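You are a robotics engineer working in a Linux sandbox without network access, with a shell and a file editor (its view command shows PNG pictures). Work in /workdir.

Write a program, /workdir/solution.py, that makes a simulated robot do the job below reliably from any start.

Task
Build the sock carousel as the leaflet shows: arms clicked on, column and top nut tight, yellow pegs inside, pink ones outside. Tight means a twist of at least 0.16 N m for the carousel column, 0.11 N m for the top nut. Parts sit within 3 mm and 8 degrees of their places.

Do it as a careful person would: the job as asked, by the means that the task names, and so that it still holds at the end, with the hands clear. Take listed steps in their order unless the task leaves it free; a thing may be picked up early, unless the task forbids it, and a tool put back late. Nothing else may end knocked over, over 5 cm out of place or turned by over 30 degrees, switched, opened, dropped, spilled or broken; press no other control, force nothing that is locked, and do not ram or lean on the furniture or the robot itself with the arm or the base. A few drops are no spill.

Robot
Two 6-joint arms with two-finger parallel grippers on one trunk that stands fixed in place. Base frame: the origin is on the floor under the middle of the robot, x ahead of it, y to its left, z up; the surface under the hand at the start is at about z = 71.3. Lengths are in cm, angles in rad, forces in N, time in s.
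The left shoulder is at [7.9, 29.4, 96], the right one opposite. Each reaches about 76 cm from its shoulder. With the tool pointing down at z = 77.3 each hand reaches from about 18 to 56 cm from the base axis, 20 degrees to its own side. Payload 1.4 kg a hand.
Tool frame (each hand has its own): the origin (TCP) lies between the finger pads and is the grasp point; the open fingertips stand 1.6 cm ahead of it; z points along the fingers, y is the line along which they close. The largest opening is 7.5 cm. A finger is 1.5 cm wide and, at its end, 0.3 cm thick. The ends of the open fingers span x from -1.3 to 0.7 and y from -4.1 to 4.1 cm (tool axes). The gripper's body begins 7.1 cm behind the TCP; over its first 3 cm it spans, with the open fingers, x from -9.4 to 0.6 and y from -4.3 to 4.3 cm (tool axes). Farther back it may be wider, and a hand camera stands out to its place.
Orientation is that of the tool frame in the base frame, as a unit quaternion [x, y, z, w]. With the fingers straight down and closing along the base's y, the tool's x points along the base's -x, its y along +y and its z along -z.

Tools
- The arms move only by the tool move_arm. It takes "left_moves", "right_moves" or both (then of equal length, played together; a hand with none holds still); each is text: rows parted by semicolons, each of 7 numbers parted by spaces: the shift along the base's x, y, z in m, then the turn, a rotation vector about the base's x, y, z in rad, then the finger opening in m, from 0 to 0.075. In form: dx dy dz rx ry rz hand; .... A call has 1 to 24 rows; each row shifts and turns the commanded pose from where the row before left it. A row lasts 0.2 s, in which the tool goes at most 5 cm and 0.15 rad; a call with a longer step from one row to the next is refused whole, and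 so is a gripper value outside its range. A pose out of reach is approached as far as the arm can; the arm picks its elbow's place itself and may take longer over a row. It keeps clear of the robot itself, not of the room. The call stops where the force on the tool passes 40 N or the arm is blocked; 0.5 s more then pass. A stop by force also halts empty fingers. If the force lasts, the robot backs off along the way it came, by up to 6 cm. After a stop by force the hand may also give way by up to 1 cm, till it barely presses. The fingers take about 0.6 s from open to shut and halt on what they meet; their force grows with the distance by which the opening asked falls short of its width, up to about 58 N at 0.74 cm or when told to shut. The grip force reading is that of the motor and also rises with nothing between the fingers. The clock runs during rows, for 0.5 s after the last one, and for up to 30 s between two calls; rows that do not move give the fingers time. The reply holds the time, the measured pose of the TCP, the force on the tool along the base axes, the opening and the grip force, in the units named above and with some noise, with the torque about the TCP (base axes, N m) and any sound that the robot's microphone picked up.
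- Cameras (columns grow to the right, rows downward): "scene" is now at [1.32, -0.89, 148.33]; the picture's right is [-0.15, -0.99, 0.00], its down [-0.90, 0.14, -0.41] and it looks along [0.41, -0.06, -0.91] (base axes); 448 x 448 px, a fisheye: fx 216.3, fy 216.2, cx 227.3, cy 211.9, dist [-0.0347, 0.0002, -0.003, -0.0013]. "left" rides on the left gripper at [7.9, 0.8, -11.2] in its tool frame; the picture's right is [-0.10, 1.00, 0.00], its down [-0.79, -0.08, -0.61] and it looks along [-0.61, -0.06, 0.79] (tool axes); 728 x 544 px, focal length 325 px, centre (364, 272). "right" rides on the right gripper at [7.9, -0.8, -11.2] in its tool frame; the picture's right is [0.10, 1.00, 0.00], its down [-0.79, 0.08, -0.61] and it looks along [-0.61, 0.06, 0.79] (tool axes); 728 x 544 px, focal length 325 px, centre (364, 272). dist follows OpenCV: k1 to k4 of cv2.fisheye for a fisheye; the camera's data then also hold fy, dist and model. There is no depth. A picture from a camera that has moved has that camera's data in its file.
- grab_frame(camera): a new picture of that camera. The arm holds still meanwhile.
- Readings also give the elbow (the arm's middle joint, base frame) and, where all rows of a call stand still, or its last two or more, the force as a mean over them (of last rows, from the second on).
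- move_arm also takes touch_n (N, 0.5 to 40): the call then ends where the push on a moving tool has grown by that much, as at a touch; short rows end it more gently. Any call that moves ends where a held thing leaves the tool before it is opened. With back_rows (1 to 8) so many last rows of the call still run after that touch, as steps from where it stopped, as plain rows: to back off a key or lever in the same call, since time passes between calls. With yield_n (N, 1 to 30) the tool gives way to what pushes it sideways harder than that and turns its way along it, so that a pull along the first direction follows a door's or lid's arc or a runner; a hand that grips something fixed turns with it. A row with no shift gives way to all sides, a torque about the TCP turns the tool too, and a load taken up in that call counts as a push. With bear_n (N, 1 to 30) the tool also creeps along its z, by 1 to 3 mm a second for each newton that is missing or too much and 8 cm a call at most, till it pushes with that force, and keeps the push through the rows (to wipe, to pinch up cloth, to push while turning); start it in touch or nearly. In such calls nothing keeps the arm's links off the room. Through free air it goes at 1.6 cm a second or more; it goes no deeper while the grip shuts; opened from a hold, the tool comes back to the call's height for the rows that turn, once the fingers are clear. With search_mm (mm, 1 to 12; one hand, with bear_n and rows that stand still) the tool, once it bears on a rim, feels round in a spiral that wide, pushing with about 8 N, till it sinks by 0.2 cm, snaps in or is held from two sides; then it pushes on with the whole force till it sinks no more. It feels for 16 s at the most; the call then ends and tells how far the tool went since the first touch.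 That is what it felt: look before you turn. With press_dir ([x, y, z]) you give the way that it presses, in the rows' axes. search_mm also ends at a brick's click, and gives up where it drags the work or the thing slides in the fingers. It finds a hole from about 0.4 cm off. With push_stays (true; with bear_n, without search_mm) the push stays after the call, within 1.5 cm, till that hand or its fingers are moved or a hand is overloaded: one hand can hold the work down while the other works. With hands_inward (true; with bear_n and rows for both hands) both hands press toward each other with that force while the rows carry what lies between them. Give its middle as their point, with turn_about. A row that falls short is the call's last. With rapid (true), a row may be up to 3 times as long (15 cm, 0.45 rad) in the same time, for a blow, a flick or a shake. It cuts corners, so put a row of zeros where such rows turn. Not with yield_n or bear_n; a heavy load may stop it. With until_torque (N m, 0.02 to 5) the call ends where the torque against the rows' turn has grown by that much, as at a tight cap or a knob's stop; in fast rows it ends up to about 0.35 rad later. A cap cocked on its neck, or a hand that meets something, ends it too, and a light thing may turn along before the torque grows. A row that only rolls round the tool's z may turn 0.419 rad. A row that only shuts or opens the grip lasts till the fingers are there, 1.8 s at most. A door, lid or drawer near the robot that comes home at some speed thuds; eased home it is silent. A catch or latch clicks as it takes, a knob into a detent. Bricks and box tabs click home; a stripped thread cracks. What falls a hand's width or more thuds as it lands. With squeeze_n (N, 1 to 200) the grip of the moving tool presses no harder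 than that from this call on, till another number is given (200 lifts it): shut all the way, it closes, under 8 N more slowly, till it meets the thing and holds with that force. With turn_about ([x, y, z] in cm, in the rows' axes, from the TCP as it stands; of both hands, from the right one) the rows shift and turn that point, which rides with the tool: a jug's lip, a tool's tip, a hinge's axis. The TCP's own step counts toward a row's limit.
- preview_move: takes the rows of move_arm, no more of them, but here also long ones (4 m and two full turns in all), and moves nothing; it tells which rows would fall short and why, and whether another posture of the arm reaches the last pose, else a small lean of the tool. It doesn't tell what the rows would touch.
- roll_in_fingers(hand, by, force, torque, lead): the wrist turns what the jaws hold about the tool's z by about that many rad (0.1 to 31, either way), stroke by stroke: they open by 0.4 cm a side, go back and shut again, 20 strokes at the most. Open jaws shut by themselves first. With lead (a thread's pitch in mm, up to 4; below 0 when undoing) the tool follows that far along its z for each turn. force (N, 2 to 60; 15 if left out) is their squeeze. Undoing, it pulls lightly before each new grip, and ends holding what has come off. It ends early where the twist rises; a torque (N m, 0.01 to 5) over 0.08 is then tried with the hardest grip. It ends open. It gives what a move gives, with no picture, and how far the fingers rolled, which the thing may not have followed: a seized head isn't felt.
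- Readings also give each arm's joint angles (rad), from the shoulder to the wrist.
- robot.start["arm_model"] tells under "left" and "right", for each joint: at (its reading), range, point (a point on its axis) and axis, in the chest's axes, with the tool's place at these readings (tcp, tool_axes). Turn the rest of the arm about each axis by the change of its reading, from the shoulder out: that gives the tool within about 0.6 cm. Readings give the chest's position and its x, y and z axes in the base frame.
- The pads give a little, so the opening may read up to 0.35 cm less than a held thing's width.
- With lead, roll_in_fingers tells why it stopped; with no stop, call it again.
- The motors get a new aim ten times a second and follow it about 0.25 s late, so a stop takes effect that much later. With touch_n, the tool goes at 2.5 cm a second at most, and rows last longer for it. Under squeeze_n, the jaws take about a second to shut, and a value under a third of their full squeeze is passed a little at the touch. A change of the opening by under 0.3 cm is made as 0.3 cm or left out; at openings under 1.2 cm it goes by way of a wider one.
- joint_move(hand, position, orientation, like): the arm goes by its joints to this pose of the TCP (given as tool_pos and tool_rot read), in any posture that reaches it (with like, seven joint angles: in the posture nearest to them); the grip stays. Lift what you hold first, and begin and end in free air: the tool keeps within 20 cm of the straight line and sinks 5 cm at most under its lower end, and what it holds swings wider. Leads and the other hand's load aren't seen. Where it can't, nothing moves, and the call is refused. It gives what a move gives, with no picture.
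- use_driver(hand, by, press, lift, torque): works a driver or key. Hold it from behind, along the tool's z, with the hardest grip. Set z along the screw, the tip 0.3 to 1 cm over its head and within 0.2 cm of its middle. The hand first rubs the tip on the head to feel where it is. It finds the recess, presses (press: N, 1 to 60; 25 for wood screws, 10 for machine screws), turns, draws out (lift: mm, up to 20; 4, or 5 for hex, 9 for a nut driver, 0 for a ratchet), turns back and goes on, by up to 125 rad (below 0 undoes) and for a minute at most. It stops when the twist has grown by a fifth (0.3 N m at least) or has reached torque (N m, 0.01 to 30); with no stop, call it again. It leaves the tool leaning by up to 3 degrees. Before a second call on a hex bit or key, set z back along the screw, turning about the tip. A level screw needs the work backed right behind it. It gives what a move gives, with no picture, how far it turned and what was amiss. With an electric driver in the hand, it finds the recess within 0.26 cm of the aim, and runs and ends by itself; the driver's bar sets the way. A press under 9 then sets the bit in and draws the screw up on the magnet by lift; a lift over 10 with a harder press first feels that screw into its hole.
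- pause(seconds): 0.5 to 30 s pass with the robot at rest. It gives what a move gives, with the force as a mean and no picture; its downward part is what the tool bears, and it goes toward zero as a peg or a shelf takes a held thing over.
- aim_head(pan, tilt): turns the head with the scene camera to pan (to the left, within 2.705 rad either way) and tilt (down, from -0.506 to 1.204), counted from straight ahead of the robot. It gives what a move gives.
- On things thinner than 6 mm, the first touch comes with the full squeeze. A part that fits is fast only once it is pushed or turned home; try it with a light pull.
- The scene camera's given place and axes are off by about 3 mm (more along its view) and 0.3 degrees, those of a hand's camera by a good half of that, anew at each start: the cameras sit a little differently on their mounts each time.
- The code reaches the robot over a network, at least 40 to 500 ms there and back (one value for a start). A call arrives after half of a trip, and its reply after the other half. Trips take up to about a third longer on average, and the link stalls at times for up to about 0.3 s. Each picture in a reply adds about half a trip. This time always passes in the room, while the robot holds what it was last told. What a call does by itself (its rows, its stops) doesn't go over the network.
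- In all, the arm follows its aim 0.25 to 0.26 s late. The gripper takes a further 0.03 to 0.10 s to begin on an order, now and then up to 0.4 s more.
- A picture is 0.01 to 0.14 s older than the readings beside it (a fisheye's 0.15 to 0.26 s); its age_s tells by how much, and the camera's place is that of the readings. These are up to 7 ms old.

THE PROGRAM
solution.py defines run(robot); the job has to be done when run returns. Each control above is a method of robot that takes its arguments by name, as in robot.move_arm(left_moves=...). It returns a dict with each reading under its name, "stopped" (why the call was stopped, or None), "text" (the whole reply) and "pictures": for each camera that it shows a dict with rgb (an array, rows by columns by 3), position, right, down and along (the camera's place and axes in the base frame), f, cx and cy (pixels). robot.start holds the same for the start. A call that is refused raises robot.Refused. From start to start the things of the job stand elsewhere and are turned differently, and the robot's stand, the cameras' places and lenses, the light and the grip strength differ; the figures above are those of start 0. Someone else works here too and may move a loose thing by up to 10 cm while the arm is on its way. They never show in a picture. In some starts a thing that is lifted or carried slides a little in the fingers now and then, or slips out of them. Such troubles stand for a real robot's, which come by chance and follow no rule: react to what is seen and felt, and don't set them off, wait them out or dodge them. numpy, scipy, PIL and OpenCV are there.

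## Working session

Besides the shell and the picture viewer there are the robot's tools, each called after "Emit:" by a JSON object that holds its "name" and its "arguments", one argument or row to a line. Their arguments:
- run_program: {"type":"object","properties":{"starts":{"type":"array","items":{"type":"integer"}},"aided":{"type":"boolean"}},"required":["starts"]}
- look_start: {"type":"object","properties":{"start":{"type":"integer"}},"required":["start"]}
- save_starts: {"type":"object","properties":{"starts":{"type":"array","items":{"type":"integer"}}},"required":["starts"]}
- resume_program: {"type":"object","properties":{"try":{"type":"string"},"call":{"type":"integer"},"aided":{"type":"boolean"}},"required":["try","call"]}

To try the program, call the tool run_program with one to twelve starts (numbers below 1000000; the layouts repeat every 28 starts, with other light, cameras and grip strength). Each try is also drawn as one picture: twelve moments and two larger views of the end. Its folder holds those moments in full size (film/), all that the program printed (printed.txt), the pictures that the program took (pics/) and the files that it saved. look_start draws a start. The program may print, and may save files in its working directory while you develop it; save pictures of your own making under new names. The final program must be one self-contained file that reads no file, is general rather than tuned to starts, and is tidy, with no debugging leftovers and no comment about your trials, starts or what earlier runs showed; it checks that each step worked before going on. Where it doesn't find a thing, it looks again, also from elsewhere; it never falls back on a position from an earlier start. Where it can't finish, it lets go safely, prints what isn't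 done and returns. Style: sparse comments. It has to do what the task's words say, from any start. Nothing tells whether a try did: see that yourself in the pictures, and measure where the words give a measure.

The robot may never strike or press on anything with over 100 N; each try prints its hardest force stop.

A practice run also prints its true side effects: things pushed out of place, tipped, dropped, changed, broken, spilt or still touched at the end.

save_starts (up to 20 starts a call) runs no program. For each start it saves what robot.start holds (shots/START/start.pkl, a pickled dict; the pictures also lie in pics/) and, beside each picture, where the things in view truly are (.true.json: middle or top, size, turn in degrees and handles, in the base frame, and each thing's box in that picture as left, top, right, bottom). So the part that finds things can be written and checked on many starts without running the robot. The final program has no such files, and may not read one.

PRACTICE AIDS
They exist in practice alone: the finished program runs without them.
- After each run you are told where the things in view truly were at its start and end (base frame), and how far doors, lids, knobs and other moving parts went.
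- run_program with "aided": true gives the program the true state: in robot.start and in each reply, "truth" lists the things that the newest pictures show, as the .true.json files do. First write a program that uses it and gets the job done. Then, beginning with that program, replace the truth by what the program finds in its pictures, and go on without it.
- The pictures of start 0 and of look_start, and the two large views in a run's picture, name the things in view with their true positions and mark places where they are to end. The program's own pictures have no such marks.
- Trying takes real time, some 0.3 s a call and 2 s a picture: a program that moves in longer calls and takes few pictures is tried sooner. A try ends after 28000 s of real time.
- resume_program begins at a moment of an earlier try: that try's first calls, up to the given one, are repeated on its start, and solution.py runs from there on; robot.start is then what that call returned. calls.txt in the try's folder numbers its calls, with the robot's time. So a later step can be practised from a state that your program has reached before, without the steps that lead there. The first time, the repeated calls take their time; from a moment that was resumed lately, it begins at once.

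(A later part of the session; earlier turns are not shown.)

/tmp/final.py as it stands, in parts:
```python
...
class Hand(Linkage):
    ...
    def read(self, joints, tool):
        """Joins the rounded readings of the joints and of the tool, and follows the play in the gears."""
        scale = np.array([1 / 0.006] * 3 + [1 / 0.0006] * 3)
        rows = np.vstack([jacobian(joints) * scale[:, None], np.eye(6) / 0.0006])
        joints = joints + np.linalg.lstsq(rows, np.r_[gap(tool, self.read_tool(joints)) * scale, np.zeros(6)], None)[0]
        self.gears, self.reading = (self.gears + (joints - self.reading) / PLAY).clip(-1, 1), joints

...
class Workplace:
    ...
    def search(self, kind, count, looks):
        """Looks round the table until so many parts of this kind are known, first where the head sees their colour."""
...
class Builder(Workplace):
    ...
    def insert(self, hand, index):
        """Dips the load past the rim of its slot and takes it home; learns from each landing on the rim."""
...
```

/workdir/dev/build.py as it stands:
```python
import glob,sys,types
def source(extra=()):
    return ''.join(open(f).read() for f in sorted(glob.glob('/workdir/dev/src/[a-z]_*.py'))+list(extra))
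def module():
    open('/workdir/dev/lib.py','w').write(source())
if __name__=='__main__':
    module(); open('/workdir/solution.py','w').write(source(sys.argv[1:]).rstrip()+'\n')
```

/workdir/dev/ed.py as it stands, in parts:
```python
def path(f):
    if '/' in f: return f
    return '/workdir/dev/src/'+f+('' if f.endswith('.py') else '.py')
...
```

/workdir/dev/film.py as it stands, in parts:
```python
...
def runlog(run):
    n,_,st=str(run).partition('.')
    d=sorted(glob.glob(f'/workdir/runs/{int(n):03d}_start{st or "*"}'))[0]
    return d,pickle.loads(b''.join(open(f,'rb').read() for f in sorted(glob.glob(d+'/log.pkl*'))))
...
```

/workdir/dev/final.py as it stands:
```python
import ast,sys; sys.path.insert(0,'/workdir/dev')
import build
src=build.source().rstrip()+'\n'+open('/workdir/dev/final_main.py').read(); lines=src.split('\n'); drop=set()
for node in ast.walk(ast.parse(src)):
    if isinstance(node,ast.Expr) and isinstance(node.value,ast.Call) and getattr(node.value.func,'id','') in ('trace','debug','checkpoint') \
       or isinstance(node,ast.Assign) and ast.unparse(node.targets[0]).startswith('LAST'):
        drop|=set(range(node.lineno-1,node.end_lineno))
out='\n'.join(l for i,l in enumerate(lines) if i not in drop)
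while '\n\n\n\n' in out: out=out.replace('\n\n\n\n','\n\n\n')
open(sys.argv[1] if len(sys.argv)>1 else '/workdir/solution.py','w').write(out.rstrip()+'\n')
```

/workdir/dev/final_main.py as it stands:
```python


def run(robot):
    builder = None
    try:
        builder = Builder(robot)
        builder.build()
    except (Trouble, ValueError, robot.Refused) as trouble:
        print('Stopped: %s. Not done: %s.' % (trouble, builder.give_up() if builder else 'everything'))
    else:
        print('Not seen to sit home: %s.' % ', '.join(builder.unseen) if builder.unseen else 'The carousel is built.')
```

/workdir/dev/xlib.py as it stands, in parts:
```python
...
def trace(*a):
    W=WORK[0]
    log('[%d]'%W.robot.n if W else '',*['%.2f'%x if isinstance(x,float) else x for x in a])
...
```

```bash
cd /workdir && cat > dev/tight.py <<'E'
"""python3 dev/tight.py RUN : twist reached and relative thread angles after tightening vs. at the end"""
import sys,glob,re,numpy as np; sys.path.insert(0,'/workdir/dev')
from film import runlog
for d in sorted(glob.glob('/workdir/runs/%03d_start*'%int(sys.argv[1]))):
    s=d.split('start')[1]; L=runlog(sys.argv[1]+'.'+s)[1]['log']; T=open(d+'/trace.txt').read().split('\n')
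    ends=[i for i,l in enumerate(T) if 'way out' in l]; out=[]
    for i,(a,b) in zip(ends,[('carousel column','weighted'),('top nut','carousel column')]):
        n=int(re.search(r'\[(\d+)\]',T[i])[1]); tq=float(re.findall(r'\[([^\]]*)\]',T[i-1])[1].split()[2])
        free=[float(re.findall(r'\[([^\]]*)\]',l)[1].split()[2]) for l in T[max(0,i-60):i] if 'stroke True' in l]
        rel=[]
        for e in L:
            if e['n']>=n:
                t=(e.get('r') or {}).get('truth') or []
                A=[x['yaw'] for x in t if x['name'].startswith(a)]; B=[x['yaw'] for x in t if x['name'].startswith(b)]
                if A and B: rel.append((A[0]-B[0])%360)
        out.append('%s twist %.2f free %.2f rel %s->%s'%(a[-6:],tq,np.median(free),rel[0] if rel else None,rel[-1] if rel else None))
    print(s,' | '.join(out))
E
python3 dev/tight.py 70; python3 dev/final.py /tmp/final.py; for f in dev/src/*.py; do awk -v f=$(basename $f .py) 'length>120 && !/trace\(/ {print f":"NR": "$0}' $f; done
```

```text
34 column twist 0.53 free 0.07 rel 116.0->116.0 | op nut twist 0.50 free 0.08 rel 131.0->131.0
39 column twist 0.54 free 0.06 rel 145.0->146.0 | op nut twist 0.39 free 0.04 rel 98.0->98.0
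44 column twist 0.56 free 0.07 rel 244.0->244.0 | op nut twist 0.42 free 0.07 rel 183.0->183.0
48 column twist 0.49 free 0.04 rel 295.0->294.0 | op nut twist 0.51 free 0.04 rel 163.0->163.0
52 column twist 0.73 free 0.05 rel 137.0->137.0 | op nut twist 0.38 free 0.07 rel 46.0->46.0
53 column twist 0.46 free 0.07 rel 306.0->305.0 | op nut twist 0.42 free 0.07 rel 44.0->44.0
62 column twist 0.51 free 0.07 rel 316.0->316.0 | op nut twist 0.37 free 0.08 rel 51.0->51.0
73 column twist 0.55 free 0.06 rel 351.0->351.0 | op nut twist 0.49 free 0.05 rel 99.0->99.0
74 column twist 0.43 free 0.08 rel 98.0->98.0 | op nut twist 0.38 free 0.07 rel 334.0->334.0
78 column twist 0.53 free 0.06 rel 260.0->260.0 | op nut twist 0.46 free 0.06 rel 331.0->331.0
79 column twist 0.47 free 0.09 rel 261.0->261.0 | op nut twist 0.46 free 0.06 rel 123.0->124.0
81 column twist 0.48 free 0.07 rel 307.0->307.0 | op nut twist 0.49 free 0.07 rel 115.0->115.0
b_shapes:109:     return (Shape().solid(ring(2.84, 0, 48), ring(2.9, 0.06, 48), ring(2.9, HUB_TOP - 0.06, 48), ring(2.84, HUB_TOP, 48))
c_vision:213:     """Shares of the outline that are in view and of the right colour, and of its border that is so too or is known ground."""
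c_vision:225:     return share(free, body), share(colour, core & free), share(colour, border & free), share(table | props, border & (free | props))
c_vision:296:             if rest is UPRIGHT and kind in PEGS.values() and in_block(picture, picture.cast(middle, height + BLOCK_FLOOR)):
c_vision:301:                 yield lying_at(kind, rest, turns[best] + PI, point(frame @ END_FOR_END, kind.shape.middle), lift), handicap
c_vision:387:                         for guess, handicap in guesses(picture, kind, evidence, centres[k], boxes[k, 2:4].max() / 2, area, perched):
c_vision:389:                             if kind is ARM and not perched and (not tumbled or max(one.score for one in options) > 0.88):
c_vision:423: LEAFLET = Shape().solid(oblong(10, LEAFLET_HALF + 0.4, 0, 9.8), oblong(0.5, LEAFLET_HALF + 0.4, LEAFLET_TOP, LEAFLET_DEPTH))
d_arm:135:         if self.kind.colour != other.kind.colour and (BLOCK in (self.kind, other.kind) or self.perched or other.perched):
d_arm:211:                 news.append((sighting, Part(kind, frame, merit, self.clock, rest=frame, votes=sighting.vote, perched=sighting.perched)))
e_space:24: FINGER_POINTS = {side: np.vstack([skin(solid, 4, spacing) for solid, spacing in zip(finger.solids, (0.6, 0.8, 1.1, 1.6))])
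e_space:27:                          carry(pose([8.6, 0, -12], -0.66 * Y), box_points((-1.25, -2.1, -1.25), (1.25, 2.1, 1.25), 1.4)),
e_space:46:     return np.vstack([points[points[:, 1] == 0][::2] + side * opening / 2 * Y for side, points in FINGER_POINTS.items()])
e_space:50:     limbs = [carry(links[3], BALL)] + [point(links[2], share * FOREARM * Z)[..., None, :] + BALL for share in (0.4, 0.7)]
e_space:107:             allowed &= (np.abs(carry(arm.read_tool(np.nan_to_num(joints)), GUARDED_POINTS)) > TRUNK + [1, 1, 0.5]).any(-1).all(-1)
e_space:157:         grips.append(pinches(point(frame, z * Z) * (X + Y), width, leans, 0.2, TIPS, heading(-frame[:3, 2]) + turn, cost))
e_space:164:     grips = sum((pinches((x, 0, 0.55), ARM_TOP, [0, 20, 40], pad=TIPS, turn=turn) for x in (-2, 2) for turn in (0, PI)), NO_GRIPS)
e_space:182: COLUMN_GRIPS = pinches((0, 0, 7.0), 2.85, [0], pad=(0, 0, 0.8)) + pinches((0, 0, 5.5), 2.85, SIDE_LEANS, pad=(-0.4, 0, 0.6))
e_space:192: CARRIES = {COLUMN: sum((pinches((0, 0, z), 2.85, CROSS_LEANS, pad=TIPS, cost=0.7) for z in (2.2, 4.5, 6.8)), COLUMN_GRIPS),
e_space:195:            ARM: sum([pinches((x, 0, 0.5), 1.8, FLAT_LEANS[1::2], 0.2, turn=turn) for x in (-1.5, 1, 3.8) for turn in (0, PI)]
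e_space:196:                     + [pinches((4.3 * side, 0, 0.6), 1.8, FLAT_LEANS[-4:], 0.2, TIPS, PI * (side > 0), 0.7) for side in (-1, 1)],
e_space:200: END_GRIPS = sum((pinches((x, 0, 0.5), 1.8, FLAT_LEANS, 0.2, turn=turn) for x in (-4.1, 4.1) for turn in (0, PI)), NO_GRIPS)
e_space:214:     """Where and how the shut fingertips drag a part, by how much at most, and the share of their way that it follows."""
e_space:225: HANDLES = {HUB: [Handle(np.array([HUB_TOP * Z]), TOUCHES, (3, 6, 9, 12)), Handle(ring(0.9, HUB_TOP + 0.3, 6), LONG_TOUCHES, (3,), 0.6)],
e_space:228:            ARM: [Handle(np.array([(0, 2.4, 0.55), (0, -2.4, 0.55), (6.4, 0, 0.55), (-6.4, 0, 0.55)]), LONG_TOUCHES, (4, 7, 10),
e_space:232:                                            Handle(ring(0.5, 3, 4), FLAT_TOUCHES, (3,), 0.6, 1.5, cost=8, upright=False)])}
e_space:255:         turn, width = min(PEG_HOLDS, key=lambda hold: abs(hold[1] - 0.08 - width) + 0.05 * abs(wrap(hold[0] - planned - askew, PI)))
f_hand:209:         """Lowers the tool through target step by step until the load bears on something; gives its height over target."""
f_hand:234:             self.note(self.robot.joint_move(hand=self.name, position=list(tool[:3, 3]), like=list(self.to_reading(self.aim)),
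g_job:38:         bodies = [(BERTH if part.kind in PEGS.values() and part.upright and part.frame[2, 3] < TABLE + 0.3 else part.kind.shape,
g_job:55:             return [joints] + [stop for stop in lifted + raised + drawn if hand.leeway(stop) > 0.02 and clear(joints, stop)]
g_job:103:         stops = next(filter(None, (self.route(hand, goal, points, heights, margin) for margin in (2.0, 1.0, 0.6))), None)
g_job:172:         plan = plan.covered([(part.kind.shape, part.frame) for part in self.map.parts if part.looks and part.merit > 0.5], 0.7)
g_job:175:         colour = cv2.blur(np.float32(plan.masks[kind.colour] & plan.free & ~plan.draw(LEAFLET, self.room.leaflet)), (17, 17))
g_job:180:             weights += 0.3 * (part not in self.map.sure(kind)) * np.exp(-(length((spots - part.middle)[:, :2]) / 3) ** 2)
g_job:182:             options = [(hand, *view) for hand in self.hands for view in zip(*self.viewpoints(hand, spots, weights, 300))]
g_job:199:         guess = 0.04 / np.maximum(leeway, 1e-3) + 0.1 * (joints[..., 0, 4:] ** 2).sum(-1) + 0.1 / (joints[..., 2].min(-1) - 0.3) ** 2
g_job:242:                 for yaw in yaws(1 if upright and kind in (COLUMN, HUB, NUT) else 12, 2 * PI)[:6 if upright and kind.fold == 2 else 12]:
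g_job:250:         sources, levels = variants(part.kind, part.frame), np.round(point(grips.frames, 0.9 * Z)[:, 2]) * (not part.upright)
g_job:315:             for spot in spots[(spots[:, 2] > part.middle[2] + 0.2 * (not part.upright)) & (handle.upright == part.upright)]:
g_job:346:         heights = Heights(self.ground, [(ENVELOPE, self.carousel.frame)] + [(BLOCK.shape, block.frame) for block in self.map.of(BLOCK)])
g_job:347:         return lambda frame: min((costs[0] for _, _, costs, _ in self.holds_on(replace(part, frame=frame), heights)), default=FAR)
g_job:353:             gains = ((move, self.remoteness(part.middle) - self.remoteness(part.middle + move.way)) for move in self.drags(part, heights))
h_build:14:     entry: its way from the first touch to the seat. weights: how much each miss counts then. rest: where it is let go."""
h_build:131:                    seat @ about(Z, angle) @ rocking) for rocking in self.rockings()[:3 if turn else 1] for angle in turns]
h_build:139:         best = max((fit_from(frame) for _, frame in sorted(trials, key=lambda trial: -trial[0])[:4]), key=lambda one: one.met)
h_build:145:         scores = [np.roll(arms, k) @ borne + 0.8 * (k == 0) - 0.05 * abs(gap(quarters[k], self.hub)[5]) for k in range(4)]
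h_build:153:             guesses = [snap(picture, FOOT, self.frame, 3), *hunt(picture.covered(self.bodies()[1:], 0.5), self.stem, self.frame, 1.5)]
h_build:154:             stem = max(stem, *(self.fit_stem(picture, *pair) for pair in product(shapes, guesses)), key=lambda result: result.met)
h_build:160:             rotor = max((self.fit_rotor(picture, each, turn, 0.1 if found else 0.5) for each in feet), key=lambda result: result.met)
h_build:198:         others = [(entry[0].shape, foot @ inverse(self.frame) @ self.slot(*entry)) for entry in self.filled if entry != (kind, index)]
h_build:270:         """The load has come down on the rim, or on its bevel; it was aimed, and is seen, this far from the rim's middle."""
h_build:281:     """knob: the height at which the part is turned; twist: the reading at which it is tight, joint friction included."""
h_build:291: LEANING = np.array([about(Z, turn) @ pose(-side * ARM_END * X, -side * slope * Y) @ pose([side * ARM_END, 0, ARM_TOP], PI * X)
h_build:312:         others = [(shape, frame) for shape, frame in others + [(CHEST, UPRIGHT), (LEAFLET, self.room.leaflet)] + self.carousel.pieces()
h_build:317:             sighting = max(sighting, judge(scene, kind, snap(scene, kind, guess, 1.5), 0, 0.2), key=lambda one: one.fit.met)
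h_build:472:             if sunk > (0.12 if is_peg else 0.3) and self.take_home(hand, index, shifted(slot, error), sunk > 0.3 or dips > 2):
h_build:647:             self.travel(hand, hand.joints_for(tool_pose(point(carousel.frame @ knob, 5 * Z), facing, 0, -SWEEP)), opening)
h_build:672:         swept = carry(self.carousel.frame, ring(6.6, 0.2, 90)) + np.linspace(0.2, 1, 9)[:, None, None, None] * ways[:, None]
h_build:702:         """Half a turn with a light grip; tells whether the part ran freely. At full stretch the pads swivel a little on it."""
h_build:704:             joints = hand.joints_for(tool @ about(Z, rolls)[:, None] @ pose(0.8 * Z) @ about(Y, -0.015 * np.arange(12)) @ pose(-0.8 * Z))
h_build:725:         """Winds the wrist up little by little with a firm grip, leaning on the part; tells whether it bore the twist."""
h_build:862:             goals = np.array([variants(kind, shifted(carousel.slot(kind, index), FITTINGS[kind].rest * Z)) for index in free])
h_build:864:                 costs, targets = self.access(hand, goals.reshape(-1, 4, 4), grips, heights, False, max(4, FITTINGS[kind].hover + 0.4))
h_build:865:                 costs += grips.costs + (SPIN + 0.2 * abs(angle)) * bool(angle) + self.doubt * self.random.random(len(costs))
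h_build:881:             ends += [Move(costs[k] + 6 * height, None, hand, grips[[k]], None, targets[k]) for k in np.flatnonzero(np.isfinite(costs))]
h_build:897:         moves = sorted((move for part in parts for move in self.direct(part, ends, parts[part])), key=lambda move: move.cost)
h_build:898:         moves = list(islice((move for move in moves if any(self.direct(move.part, [move], self.heights(move.part, spin=move.spin)))), 1))
h_build:948:                 for cost, grip in zip(self.access(hand, frame[None], STRADDLES, heights, False)[0] + STRADDLES.costs, STRADDLES.frames):
```

```bash
cd /workdir && cat dev/src/a_geom.py dev/src/b_shapes.py
```

```text
"""Builds the sock carousel: column, hub, four arms, top nut, yellow pegs inside, pink pegs outside.

Lengths are in cm and angles in rad. A pose is a 4 x 4 matrix in the base frame.
"""
import copy
from contextlib import suppress
from dataclasses import dataclass, field, replace
from itertools import islice, product

import cv2
import numpy as np
from scipy.spatial.transform import Rotation

PI = np.pi
X, Y, Z = np.eye(3)
TABLE = 74.0


# ---------------------------------------------------------------- geometry

def spin(vector):
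    vector = np.asarray(vector, float)
    return Rotation.from_rotvec(vector.reshape(-1, 3)).as_matrix().reshape(vector.shape[:-1] + (3, 3))


def angles(matrix):
    return Rotation.from_matrix(matrix.reshape(-1, 3, 3)).as_rotvec().reshape(matrix.shape[:-1])


def pose(at=(0, 0, 0), turn=(0, 0, 0)):
    out = np.zeros(np.broadcast_shapes(np.shape(at), np.shape(turn))[:-1] + (4, 4))
    out[..., :3, :3], out[..., :3, 3], out[..., 3, 3] = spin(turn), at, 1
    return out


def about(axis, angle):
    return pose(turn=np.multiply.outer(angle, axis))


def inverse(frame):
    return np.linalg.inv(frame)


def carry(frame, points):
    return points @ np.swapaxes(frame[..., :3, :3], -1, -2) + frame[..., None, :3, 3]


def point(frame, local):
    return frame[..., :3, :3] @ np.asarray(local, float) + frame[..., :3, 3]


def nudge(frame, step):
    """Shifts a pose and turns it about its own origin, both along the base axes."""
    step = np.asarray(step, float)
    out = pose(frame[..., :3, 3] + step[..., :3], step[..., 3:])
    out[..., :3, :3] = out[..., :3, :3] @ frame[..., :3, :3]
    return out


def shifted(frame, shift):
    return pose(shift) @ frame


def gap(frame, origin):
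    """The step that nudges origin into frame."""
    turn = frame[..., :3, :3] @ np.swapaxes(origin[..., :3, :3], -1, -2)
    return np.concatenate([frame[..., :3, 3] - origin[..., :3, 3], angles(turn)], -1)


def length(vector):
    return np.linalg.norm(vector, axis=-1)


def unit(vector):
    return vector / (length(vector)[..., None] + 1e-12)


def skew(vector):
    return np.swapaxes(np.cross(vector[..., None, :], np.eye(3)), -1, -2)


def lever(arm):
    """Takes a step about one point to the same step about the point that lies arm away."""
    out = np.tile(np.eye(6), arm.shape[:-1] + (1, 1))
    out[..., :3, 3:] = -skew(arm)
    return out


def both(rotation):
    out = np.zeros(rotation.shape[:-2] + (6, 6))
    out[..., :3, :3] = out[..., 3:, 3:] = rotation
    return out


def heading(vector):
    return np.arctan2(vector[..., 1], vector[..., 0])


def wrap(angle, period=2 * PI):
    return (angle + period / 2) % period - period / 2


def outward(angle):
    return np.stack([np.cos(angle), np.sin(angle), np.zeros_like(angle)], -1)


# ---------------------------------------------------------------- the parts

def ring(radius, z, sides=32):
    return radius * outward(np.arange(sides) * 2 * PI / sides) + z * Z


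def oblong(half_x, half_y, z, x=0.0, y=0.0):
    return np.array([[x + a * half_x, y + b * half_y, z] for a, b in ((1, -1), (1, 1), (-1, 1), (-1, -1))])


class Shape:
    """Convex solids, each lofted through level outlines, with the edges that a picture can show."""

    def __init__(self):
        self.solids, self.planes, self.holes, self.edge_list, self.colour = [], [], [], [], None

    def solid(self, *levels, creases=(), outline=True):
        levels = np.array(levels)
        following = np.roll(levels, -1, 1)
        sides = unit(np.cross(following[:-1] - levels[:-1], levels[1:] - levels[:-1]))
        top = np.tile(Z, (1, levels.shape[1], 1))
        faces = np.concatenate([-top, sides, top])
        for i, k in np.ndindex(levels.shape[:2]):
            if outline or i in creases:
                self.edge_list.append((levels[i, k], following[i, k], faces[i, k], faces[i + 1, k], i in creases))
            if outline and i + 1 < len(levels):
                self.edge_list.append((levels[i, k], levels[i + 1, k], sides[i, k - 1], sides[i, k], False))
        self.solids.append(levels.reshape(-1, 3))
        self.planes.append((np.vstack([sides.reshape(-1, 3), -Z, Z]),
                            np.r_[(sides * levels[:-1]).sum(2).ravel(), -levels[0, 0, 2], levels[-1, 0, 2]]))
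        return self.finish()

    def hole(self, rim, facing=Z):
        self.holes.append((rim, facing))
        self.edge_list += [(a, b, facing, facing, True) for a, b in zip(rim, np.roll(rim, -1, 0))]
        return self.finish()

    def add(self, other, frame):
        turn, at = frame[:3, :3], frame[:3, 3]
        self.solids += [carry(frame, solid) for solid in other.solids]
        self.planes += [(normals @ turn.T, offsets + normals @ turn.T @ at) for normals, offsets in other.planes]
        self.edge_list += [(turn @ a + at, turn @ b + at, turn @ face_a, turn @ face_b, crease)
                           for a, b, face_a, face_b, crease in other.edge_list]
        return self.finish()

    def finish(self):
        self.start, self.end, self.face_a, self.face_b, self.crease = map(np.array, zip(*self.edge_list))
        self.corners = np.vstack(self.solids)
        self.middle = (self.corners.min(0) + self.corners.max(0)) / 2
        self.radius = length(self.corners - self.middle).max()
        return self

    def hides(self, points, eye, margin=-0.01):
        hidden = np.zeros(len(points), bool)
        for normals, offsets in self.planes:
            slope = (eye - points) @ normals.T + 1e-12
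            reach = (offsets + margin - points @ normals.T) / slope
            hidden |= np.where(slope < 0, reach, 0).max(1) < np.where(slope > 0, reach, 1).min(1)
        return hidden

    def edges(self, eye, step):
        """Points on the edges seen from eye, with the edges' directions."""
        sight = eye - (self.start + self.end) / 2
        a, b = (sight * self.face_a).sum(1) > 0, (sight * self.face_b).sum(1) > 0
        shown = np.flatnonzero((a != b) | (self.crease & a & b))
        span = self.end[shown] - self.start[shown]
        count = np.maximum(1, np.round(length(span) / step - 1)).astype(int)
        index = np.repeat(np.arange(len(shown)), count)
        share = (np.arange(len(index)) - (np.cumsum(count) - count)[index] + 1) / (count[index] + 1)
        points = self.start[shown][index] + span[index] * share[:, None]
        free = ~self.hides(points, eye)
        return points[free], unit(span)[index][free], np.minimum(1, length(span) / count / step)[index][free]

    def on_table(self, frame):
        return shifted(frame, (TABLE - carry(frame, self.corners)[:, 2].min()) * Z)


FOOT_TOP, STUD_TOP = 2.2, 3.6
COLLAR_TOP, SPINDLE_TOP, COLUMN_TOP = 8.5, 10.75, 11.9
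HUB_TOP, PIN_TOP, PIN_RADIUS = 1.2, 2.1, 1.95
ARM_TOP, ARM_END, PIN_HOLE = 1.0, 4.9, -4.05
PEG_HOLES = {'yellow': 0.0, 'pink': 3.7}
PEG_NECK, PEG_TOP = 4.0, 5.3
NUT_TOP = 2.0
BLOCK_FLOOR = 0.6


def foot_shape():
    return (Shape().solid(ring(6.6, 0, 64), ring(6.6, 1.18, 64), ring(6.4, 1.38, 64), ring(2, FOOT_TOP, 64))
            .solid(ring(0.38, FOOT_TOP, 12), ring(0.38, STUD_TOP - 0.1, 12), ring(0.28, STUD_TOP, 12)))


def column_shape():
    return (Shape().solid(ring(1.7, 0), ring(1.7, 0.5), ring(1.31, 0.9))
            .solid(ring(1.31, 0.9), ring(1.3, 7.87))
            .solid(ring(1.6, 7.87), ring(1.6, COLLAR_TOP))
            .solid(ring(0.5, COLLAR_TOP, 16), ring(0.5, SPINDLE_TOP - 0.2, 16), ring(0.33, SPINDLE_TOP, 16))
            .solid(ring(0.28, SPINDLE_TOP, 12), ring(0.28, COLUMN_TOP, 12)))


def pins_shape(shape, shown):
    for x, y, _ in ring(PIN_RADIUS, 0, 4):
        shape.solid(oblong(0.4, 0.4, HUB_TOP, x, y), oblong(0.4, 0.4, PIN_TOP - 0.1, x, y),
                    oblong(0.3, 0.3, PIN_TOP, x, y), creases=[1] * shown, outline=shown)
    return shape


def disc_shape():
    return (Shape().solid(ring(2.84, 0, 48), ring(2.9, 0.06, 48), ring(2.9, HUB_TOP - 0.06, 48), ring(2.84, HUB_TOP, 48))
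            .hole(ring(0.53, HUB_TOP, 16)).hole(ring(0.53, 0, 16), -Z))


def arm_shape():
    shape = Shape().solid(oblong(ARM_END, 0.9, 0), oblong(ARM_END, 0.9, ARM_TOP), creases=[1], outline=False)
    shape.hole(oblong(0.43, 0.43, ARM_TOP, PIN_HOLE))
    for x in PEG_HOLES.values():
        shape.hole(oblong(0.66, 0.46, ARM_TOP, x))
    return shape


def nut_shape():
    return (Shape().solid(ring(2.56, 0, 48), ring(2.6, 0.04, 48), ring(2.6, 0.37, 48), ring(2.56, 0.41, 48))
            .solid(ring(1.5, 0.41), ring(1.5, NUT_TOP - 0.2), ring(1.32, NUT_TOP)))


def rounded_box(half, radius, z):
    """The level outlines of a box with rounded edges whose middle is at height z."""
    polar, around = np.radians(np.mgrid[15:180:30, 15:360:30])
    ball = np.sin(polar)[..., None] * outward(around) - np.cos(polar)[..., None] * Z
    return radius * ball + np.sign(ball) * np.subtract(half, radius) + z * Z


def peg_shape():
    return (Shape().solid(oblong(0.26, 0.37, 0), oblong(0.59, 0.38, 0.66), oblong(0.59, 0.38, PEG_NECK + 0.02))
            .solid(*rounded_box((1.0, 0.7, 0.65), 0.21, (PEG_NECK + PEG_TOP) / 2)))


@dataclass(eq=False)
class Kind:
    """fold: its symmetry about z. rests: the ways it lies on a table, each with the yaws to try and a handicap.
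    perches: rough tilts in which it may lie on, or lean against, something else."""
    name: str
    colour: str
    count: int
    shape: Shape
    fold: int
    rests: list
    perches: np.ndarray = ()

    def __post_init__(self):
        self.shape.colour = self.colour

    def on_edge(self, frame):
        return self is ARM and abs(frame[2, 1]) > 0.9

    def like(self, frame, model):
        """The same pose, turned by the part's symmetry to lie nearest to model."""
        if self.on_edge(frame):
            return max(frame @ HALF_TURNS, key=lambda option: (option * model)[:3, :3].sum())
        local = frame[:3, :3].T @ model[:3, :3]
        angle = np.arctan2(local[1, 0] - local[0, 1], local[0, 0] + local[1, 1])
        return frame @ about(Z, angle - wrap(angle, 2 * PI / self.fold) if self.fold else angle)


def yaws(count, span):
    return np.arange(count) * span / count


UPRIGHT = np.eye(4)
HALF_TURNS = pose(ARM_TOP / 2 * Z, PI * np.array([0 * X, X, Y, Z])) @ pose(-ARM_TOP / 2 * Z)
PEG_RESTS = [(UPRIGHT, yaws(12, PI), 0), (about(X, PI / 2 - 0.07), yaws(24, 2 * PI), 0.04),
             (about(Y, PI / 2 - 0.115), yaws(24, 2 * PI), 0.06)]
PEG_PERCHES = [about(axis, tilt) for axis in (X, Y) for tilt in (0.4, 0.8, 1.15, 1.5, 1.9)]
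FOOT = Kind('foot', 'teal', 1, foot_shape(), 0, [(UPRIGHT, [0], 0)])
COLUMN = Kind('column', 'white', 1, column_shape(), 0,
              [(about(Y, PI / 2 + 0.01), yaws(36, 2 * PI), 0), (UPRIGHT, [0], 0)], about(Y, [1.33, 1.58, 1.83]))
HUB = Kind('hub', 'teal', 1, pins_shape(disc_shape(), False), 0, [(UPRIGHT, [0], 0)], [UPRIGHT])
DISC, PINS = disc_shape(), pins_shape(Shape(), True)
ARM_RESTS = [(UPRIGHT, yaws(48, 2 * PI), 0)] + [(about(X, tilt), yaws(24, PI) + turn, 0.05)
                                                for tilt in (-PI / 2, PI / 2) for turn in (0, PI)]
ARM = Kind('arm', 'white', 4, arm_shape(), 1, ARM_RESTS, about(Y, [-0.22, 0, 0.22]))
NUT = Kind('nut', 'teal', 1, nut_shape(), 0, [(UPRIGHT, [0], 0)], [UPRIGHT])
PEGS = {colour: Kind(colour + ' peg', colour, 4, peg_shape(), 2, PEG_RESTS, PEG_PERCHES) for colour in PEG_HOLES}
BLOCK = Kind('peg block', 'wood', 1, Shape().solid(oblong(4.5, 9, 0), oblong(4.5, 9, 2.4), creases=[1]), 2,
             [(UPRIGHT, yaws(30, PI), 0)])
KINDS = [FOOT, COLUMN, HUB, ARM, NUT, *PEGS.values(), BLOCK]
```

```bash
cd /workdir && sed -n '1,/def access/p' dev/src/g_job.py; grep -n "read_joints" -A3 dev/src/*.py dev/*.py | grep -v "^dev/lib" | head -20
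```

```text
# ---------------------------------------------------------------- the job

def tool_pose(at, facing, tilt=0.0, roll=0.0):
    """Fingers down, leaning their tips by tilt toward the heading facing, and rolled about themselves."""
    return pose(at) @ about(Z, facing) @ about(Y, PI - tilt) @ about(Z, roll)


PARKED = np.array([-1.2, -0.15, 1.8, 1.49, 0, 0])


class Workplace:
    def __init__(self, robot):
        self.robot, self.random = robot, np.random.default_rng(1)
        self.hands = [Hand(robot, name) for name in ('left', 'right')]
        self.carousel, self.tight, self.doubt = None, set(), 0
        self.tumbled, self.upturned, self.unseen = False, None, []
        for hand in self.hands:
            hand.anchor()
            hand.swing(np.r_[hand.aim[0], PARKED[1:]], self.parking(hand))
        robot.aim_head(pan=-0.15, tilt=0.95)
        self.room = Room(self.overview())
        self.ground = Heights.ground(self.room, self.hands)
        self.map = Map(self.room, self.hands)

    def overview(self):
        plan = plan_view(self.robot.grab_frame(camera='scene')['pictures']['scene'])
        plan.view = View(None, None, None, plan.camera)
        return plan

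    def loose(self, kind):
        return kind.count - (self.carousel.count(kind) if self.carousel else 0)

    @staticmethod
    def parking(hand):
        return PARKED * [hand.side, 1, 1, 1, 1, 1]

    def heights(self, *without, spin=0.0):
        bodies = [(BERTH if part.kind in PEGS.values() and part.upright and part.frame[2, 3] < TABLE + 0.3 else part.kind.shape,
                   part.frame) for part in self.map.parts if part not in without]
        return Heights(self.ground, bodies + (self.carousel.bodies(spin) if self.carousel else []))

    @staticmethod
    def route(hand, goal, points, heights, margin):
        """Stops on a free way to goal: straight if it can be, else over higher or drawn-in postures."""
        def clear(a, b):
            path = hand.paced(a, b, 1.5)
            need = np.full(len(path), margin)
            need[:4], need[-4:] = min(margin, ends.get(id(a), margin)), min(margin, ends.get(id(b), margin))
            return (heights.arm_clearance(hand, path, points) >= np.maximum(need, MARGINS[0])).all()

        def above(joints):
            lifted = [hand.joints_for(shifted(hand.tool(joints), rise * Z)) for rise in (4, 9, 15)]
            raised = [joints - [0, bend, 0, 0, 0, 0] for bend in (0.15, 0.35)]
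            drawn = [np.r_[joints[0], lift, 1.55, 1.3, 0, joints[5]] for lift in (0.1, -0.3)]
            return [joints] + [stop for stop in lifted + raised + drawn if hand.leeway(stop) > 0.02 and clear(joints, stop)]
        start = hand.joints.copy()
        ends = {id(joints): float(heights.arm_clearance(hand, joints[None], points)[0]) for joints in (start, goal)}
        if clear(start, goal):
            return [goal]
        pairs = [(a, b) for b in above(goal) for a in above(start)]
        for a, b in sorted(pairs, key=lambda ab: length(ab[0] - start) + length(ab[0] - ab[1]) + length(ab[1] - goal)):
            if clear(a, b):
                return [stop for stop in (a, b) if stop is not start and stop is not goal] + [goal]
        return None

    @staticmethod
    def draw_clear(hand, points, heights):
        """Takes an arm that has no room, or a load from under the carousel's arms, out into the open."""
        steps = np.arange(1, 13)[:, None]
        ways = np.vstack([outward(yaws(16, 2 * PI)), 0 * Z])[:, None] * steps + np.minimum(steps, 2) * Z
        joints = hand.joints_for(shifted(hand.here, ways))
        costs = 1 + heights.crowding(arm_points(hand.links(np.nan_to_num(joints)), points))
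        costs = np.where(hand.leeway(joints) > -0.02, costs, np.inf).cumsum(1)
        costs[heights.arm_clearance(hand, joints, points) < 0.6] = np.inf
        way, step = np.unravel_index(costs.argmin(), costs.shape)
        if np.isfinite(costs[way, step]):
            hand.follow(joints[way, :step + 1])

    def park(self, hands):
        for hand in hands:
            if np.abs(hand.aim - self.parking(hand)).max() > 0.15:
                self.go(hand, self.parking(hand))
            hand.anchored = False

    def travel(self, hand, goal, opening=None):
        self.park([other for other in self.hands if other is not hand])
        self.go(hand, goal, opening)

    def go(self, hand, goal, opening=None):
        if not hand.anchored:
            hand.anchor()
        hand.leads, heights, points = hand.usual_leads, self.heights(), hand.points()
        if opening is not None:
            points = hand_points(min(opening, WIDE))
            swept = np.vstack([hand_points(width) for width in np.linspace(hand.width, min(opening, WIDE), 6)])
            for _ in range(3):
                if heights.clearance(carry(hand.here, swept)) < 0.6:
                    hand.lift(2.5)
        if not heights.arm_clearance(hand, hand.joints[None], points)[0]:
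            self.draw_clear(hand, points, heights)
        if hand.leeway(goal) < -0.02:
            raise Trouble('the %s arm does not reach so far' % hand.name)
        stops = next(filter(None, (self.route(hand, goal, points, heights, margin) for margin in (2.0, 1.0, 0.6))), None)
        if not stops:
            raise NoWay('no free way for the %s arm' % hand.name)
        if not hand.swing(*stops, opening=opening):
            raise Trouble('the %s arm was stopped: %s' % (hand.name, hand.reply['stopped']))

    def take_in(self, picture, slack):
        scene = picture.covered(self.carousel.pieces() if self.carousel else [], 0.2)
        blocks = detect(scene, self.room, slack, [BLOCK])
        known = [block for block in blocks if block.score > 0.7] or self.map.sure(BLOCK) * (slack < 1)
        behind = scene.covered([(BLOCK.shape, block.frame) for block in known], 0)
        kinds = [kind for kind in KINDS[:-1] if self.loose(kind)]
        strays = [kind for kind in kinds if slack < 1
                  and sum(part.merit > 0.75 and not part.perched for part in self.map.of(kind)) < self.loose(kind)]
        self.map.absorb(scene, detect(behind, self.room, slack, kinds, strays, self.tumbled) + blocks, slack)
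        self.map.adjust()
        self.map.prune(self.loose)
        return scene

    def scan(self, hand):
        known = sum(view.arm is hand and len(view.notes) > 1 for view in self.map.views)
        return self.take_in(hand.look(), 1.0 if known < 2 else 0.6 if known < 5 else 0.25)

    def look_from(self, hand, joints):
        try:
            self.travel(hand, joints)
        except NoWay:
            return
        self.scan(hand)

    def viewpoints(self, hand, spots, weights, size):
        """Free postures that look toward these spots, and which of the spots each one shows."""
        rng = self.random
        aims = rng.choice(spots, size, p=weights / weights.sum()) + rng.normal(size=(size, 3)) * [4, 4, 0]
        tools = (tool_pose(aims, heading(aims - hand.shoulder[:3, 3]), rng.uniform(-0.15, 0.95, size))
                 @ about(X, rng.normal(0, 0.25, size)) @ about(Z, rng.uniform(-1.7, 1.7, size))
                 @ pose(np.outer(rng.uniform(11, 20, size), -Z)))
        joints = hand.joints_for(tools)
        joints = joints[(hand.leeway(joints) > 0.06) & (tools[:, 2, 3] > TABLE + 10)]
        joints = joints[self.heights().arm_clearance(hand, joints + [0, 0.06, 0, 0, 0, 0], hand_points(WIDE)) >= 2]
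        local = carry(inverse(hand.camera(joints, 0.0, hand.errors)), spots)
        across, down = (local[..., k] / np.maximum(local[..., 2], 0.1) for k in (0, 1))
        return joints, (np.abs(across) < 0.9) & (down > -0.7) & (down < -0.05) & (local[..., 2] < 33)

    def survey(self, hand, count):
        """Looks at the table from varied postures, chosen to show many parts and to tell the arm's errors apart."""
        looks = np.array([part.looks for part in self.map.parts], float)
        joints, shows = self.viewpoints(hand, np.array([part.middle for part in self.map.parts]), 1 + 0 * looks, 1500)
        trials = hand.errors + np.vstack([np.zeros(len(ERROR_SPREAD)), np.diag(ERROR_SPREAD) * 1e-3])
        cameras = hand.camera(joints[:, None], 0.0, trials)
        slopes = gap(cameras[:, 1:], cameras[:, :1]) * 1e3 * [1, 1, 1, 25, 25, 25] / 0.15
        slopes *= (np.minimum(shows.sum(1), 4)[:, None, None] / 4) ** 2
        known, chosen = np.eye(len(ERROR_SPREAD)), []
        for _ in range(count):
            gain = np.linalg.slogdet(np.eye(6) + np.swapaxes(slopes, 1, 2) @ np.linalg.inv(known) @ slopes)[1]
            best = np.argmax(gain + shows @ (1.5 / (1 + looks) ** 2))
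            known, looks = known + slopes[best] @ slopes[best].T, looks + shows[best]
            chosen.append(best)
        for step in range(count):
            best = min(chosen, key=lambda k: -shows[k].sum() if step < 2 else length(joints[k] - hand.aim))
            chosen.remove(best)
            self.look_from(hand, joints[best])

    def search(self, kind, count, looks):
        """Looks round the table until so many parts of this kind are known, first where the head sees their colour."""
        if len(self.map.sure(kind)) >= count:
            return True
        self.park(self.hands)
        plan = self.take_in(self.overview(), 0.3)
        plan = plan.covered([(part.kind.shape, part.frame) for part in self.map.parts if part.looks and part.merit > 0.5], 0.7)
        spots = box_points((10, -85, TABLE + 1), (85, 45, TABLE + 1), 2.5)
        spots = spots[self.room.holds(spots, 0.5)]
        colour = cv2.blur(np.float32(plan.masks[kind.colour] & plan.free & ~plan.draw(LEAFLET, self.room.leaflet)), (17, 17))
        weights = 0.004 + colour[plan.index(spots)]
        for hand in self.hands:
            weights += 0.03 * np.exp(-(length((spots - hand.last_held)[:, :2]) / 12) ** 2)
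        for part in self.map.of(kind):
            weights += 0.3 * (part not in self.map.sure(kind)) * np.exp(-(length((spots - part.middle)[:, :2]) / 3) ** 2)
        for _ in range(looks):
            options = [(hand, *view) for hand in self.hands for view in zip(*self.viewpoints(hand, spots, weights, 300))]
            hand, joints, shows = max(options, key=lambda option: option[2] @ weights)
            self.look_from(hand, joints)
            weights[shows] *= 0.35
            trace('search', kind.name, len(self.map.sure(kind)), count)
            if len(self.map.sure(kind)) >= count:
                return True
        return False

    @staticmethod
    def access(hand, frames, grips, heights, picking, rise=4.0):
dev/src/d_arm.py:74:    def read_joints(self, tool):
dev/src/d_arm.py-75-        return solve_chain(inverse(self.shoulder) @ tool)
dev/src/d_arm.py-76-
dev/src/d_arm.py-77-    def base(self, errors):
--
dev/jl.py:14:        j=h.from_reading(np.array(e['r'][h.name+'_joint angles'])); a=h.read_joints(aims[h.name])
dev/jl.py-15-        if e['n'] in want: print(e['n'],np.round(j*1e3),'lead',np.round((a-j)*1e3))
--
dev/joints.py:15:            v=np.array(row.split(),float); cmd[h.name]=nudge(cmd[h.name],v[:6]*[100,100,100,1,1,1]); aims.append(h.read_joints(cmd[h.name]))
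dev/joints.py-16-        if e['r']['stopped']: cmd[h.name]=h.read_tool(h.reading)
dev/joints.py-17-        if e['n']>=first: print(e['n'],'moved',1000*(h.reading-before),'lead',1000*(aims[max(-2,-len(aims))]-h.reading),'z %.2f'%h.here[2,3],h.force)
--
--
dev/t_a.py:8:    h.note(e['r']); a=h.read_joints(cmd)
dev/t_a.py-9-    if e['n']%4==0 or e['n']>380: print(e['n'],h.read_tool(h.reading)[:3,3],'q',h.reading*1e3,'lag',(a-h.reading)*1e3,h.force,e['r']['stopped'])
--
dev/t_play.py:20:        h.note(e['r']); h.aim=h.read_joints(cmd)
dev/t_play.py-21-        dq=h.reading-prev; last=(last+dq).clip(-0.004,0.004); prev=h.reading.copy()
dev/t_play.py-22-    elif e['kind']=='grab_frame' and e['n']>=lo:
dev/t_play.py-23-        shot=dec(e['r']['pictures']['right']); r0=h.reading.copy(); h.reading=h.refine(h.reading,camera_pose(shot)@inverse(h.mount))
```

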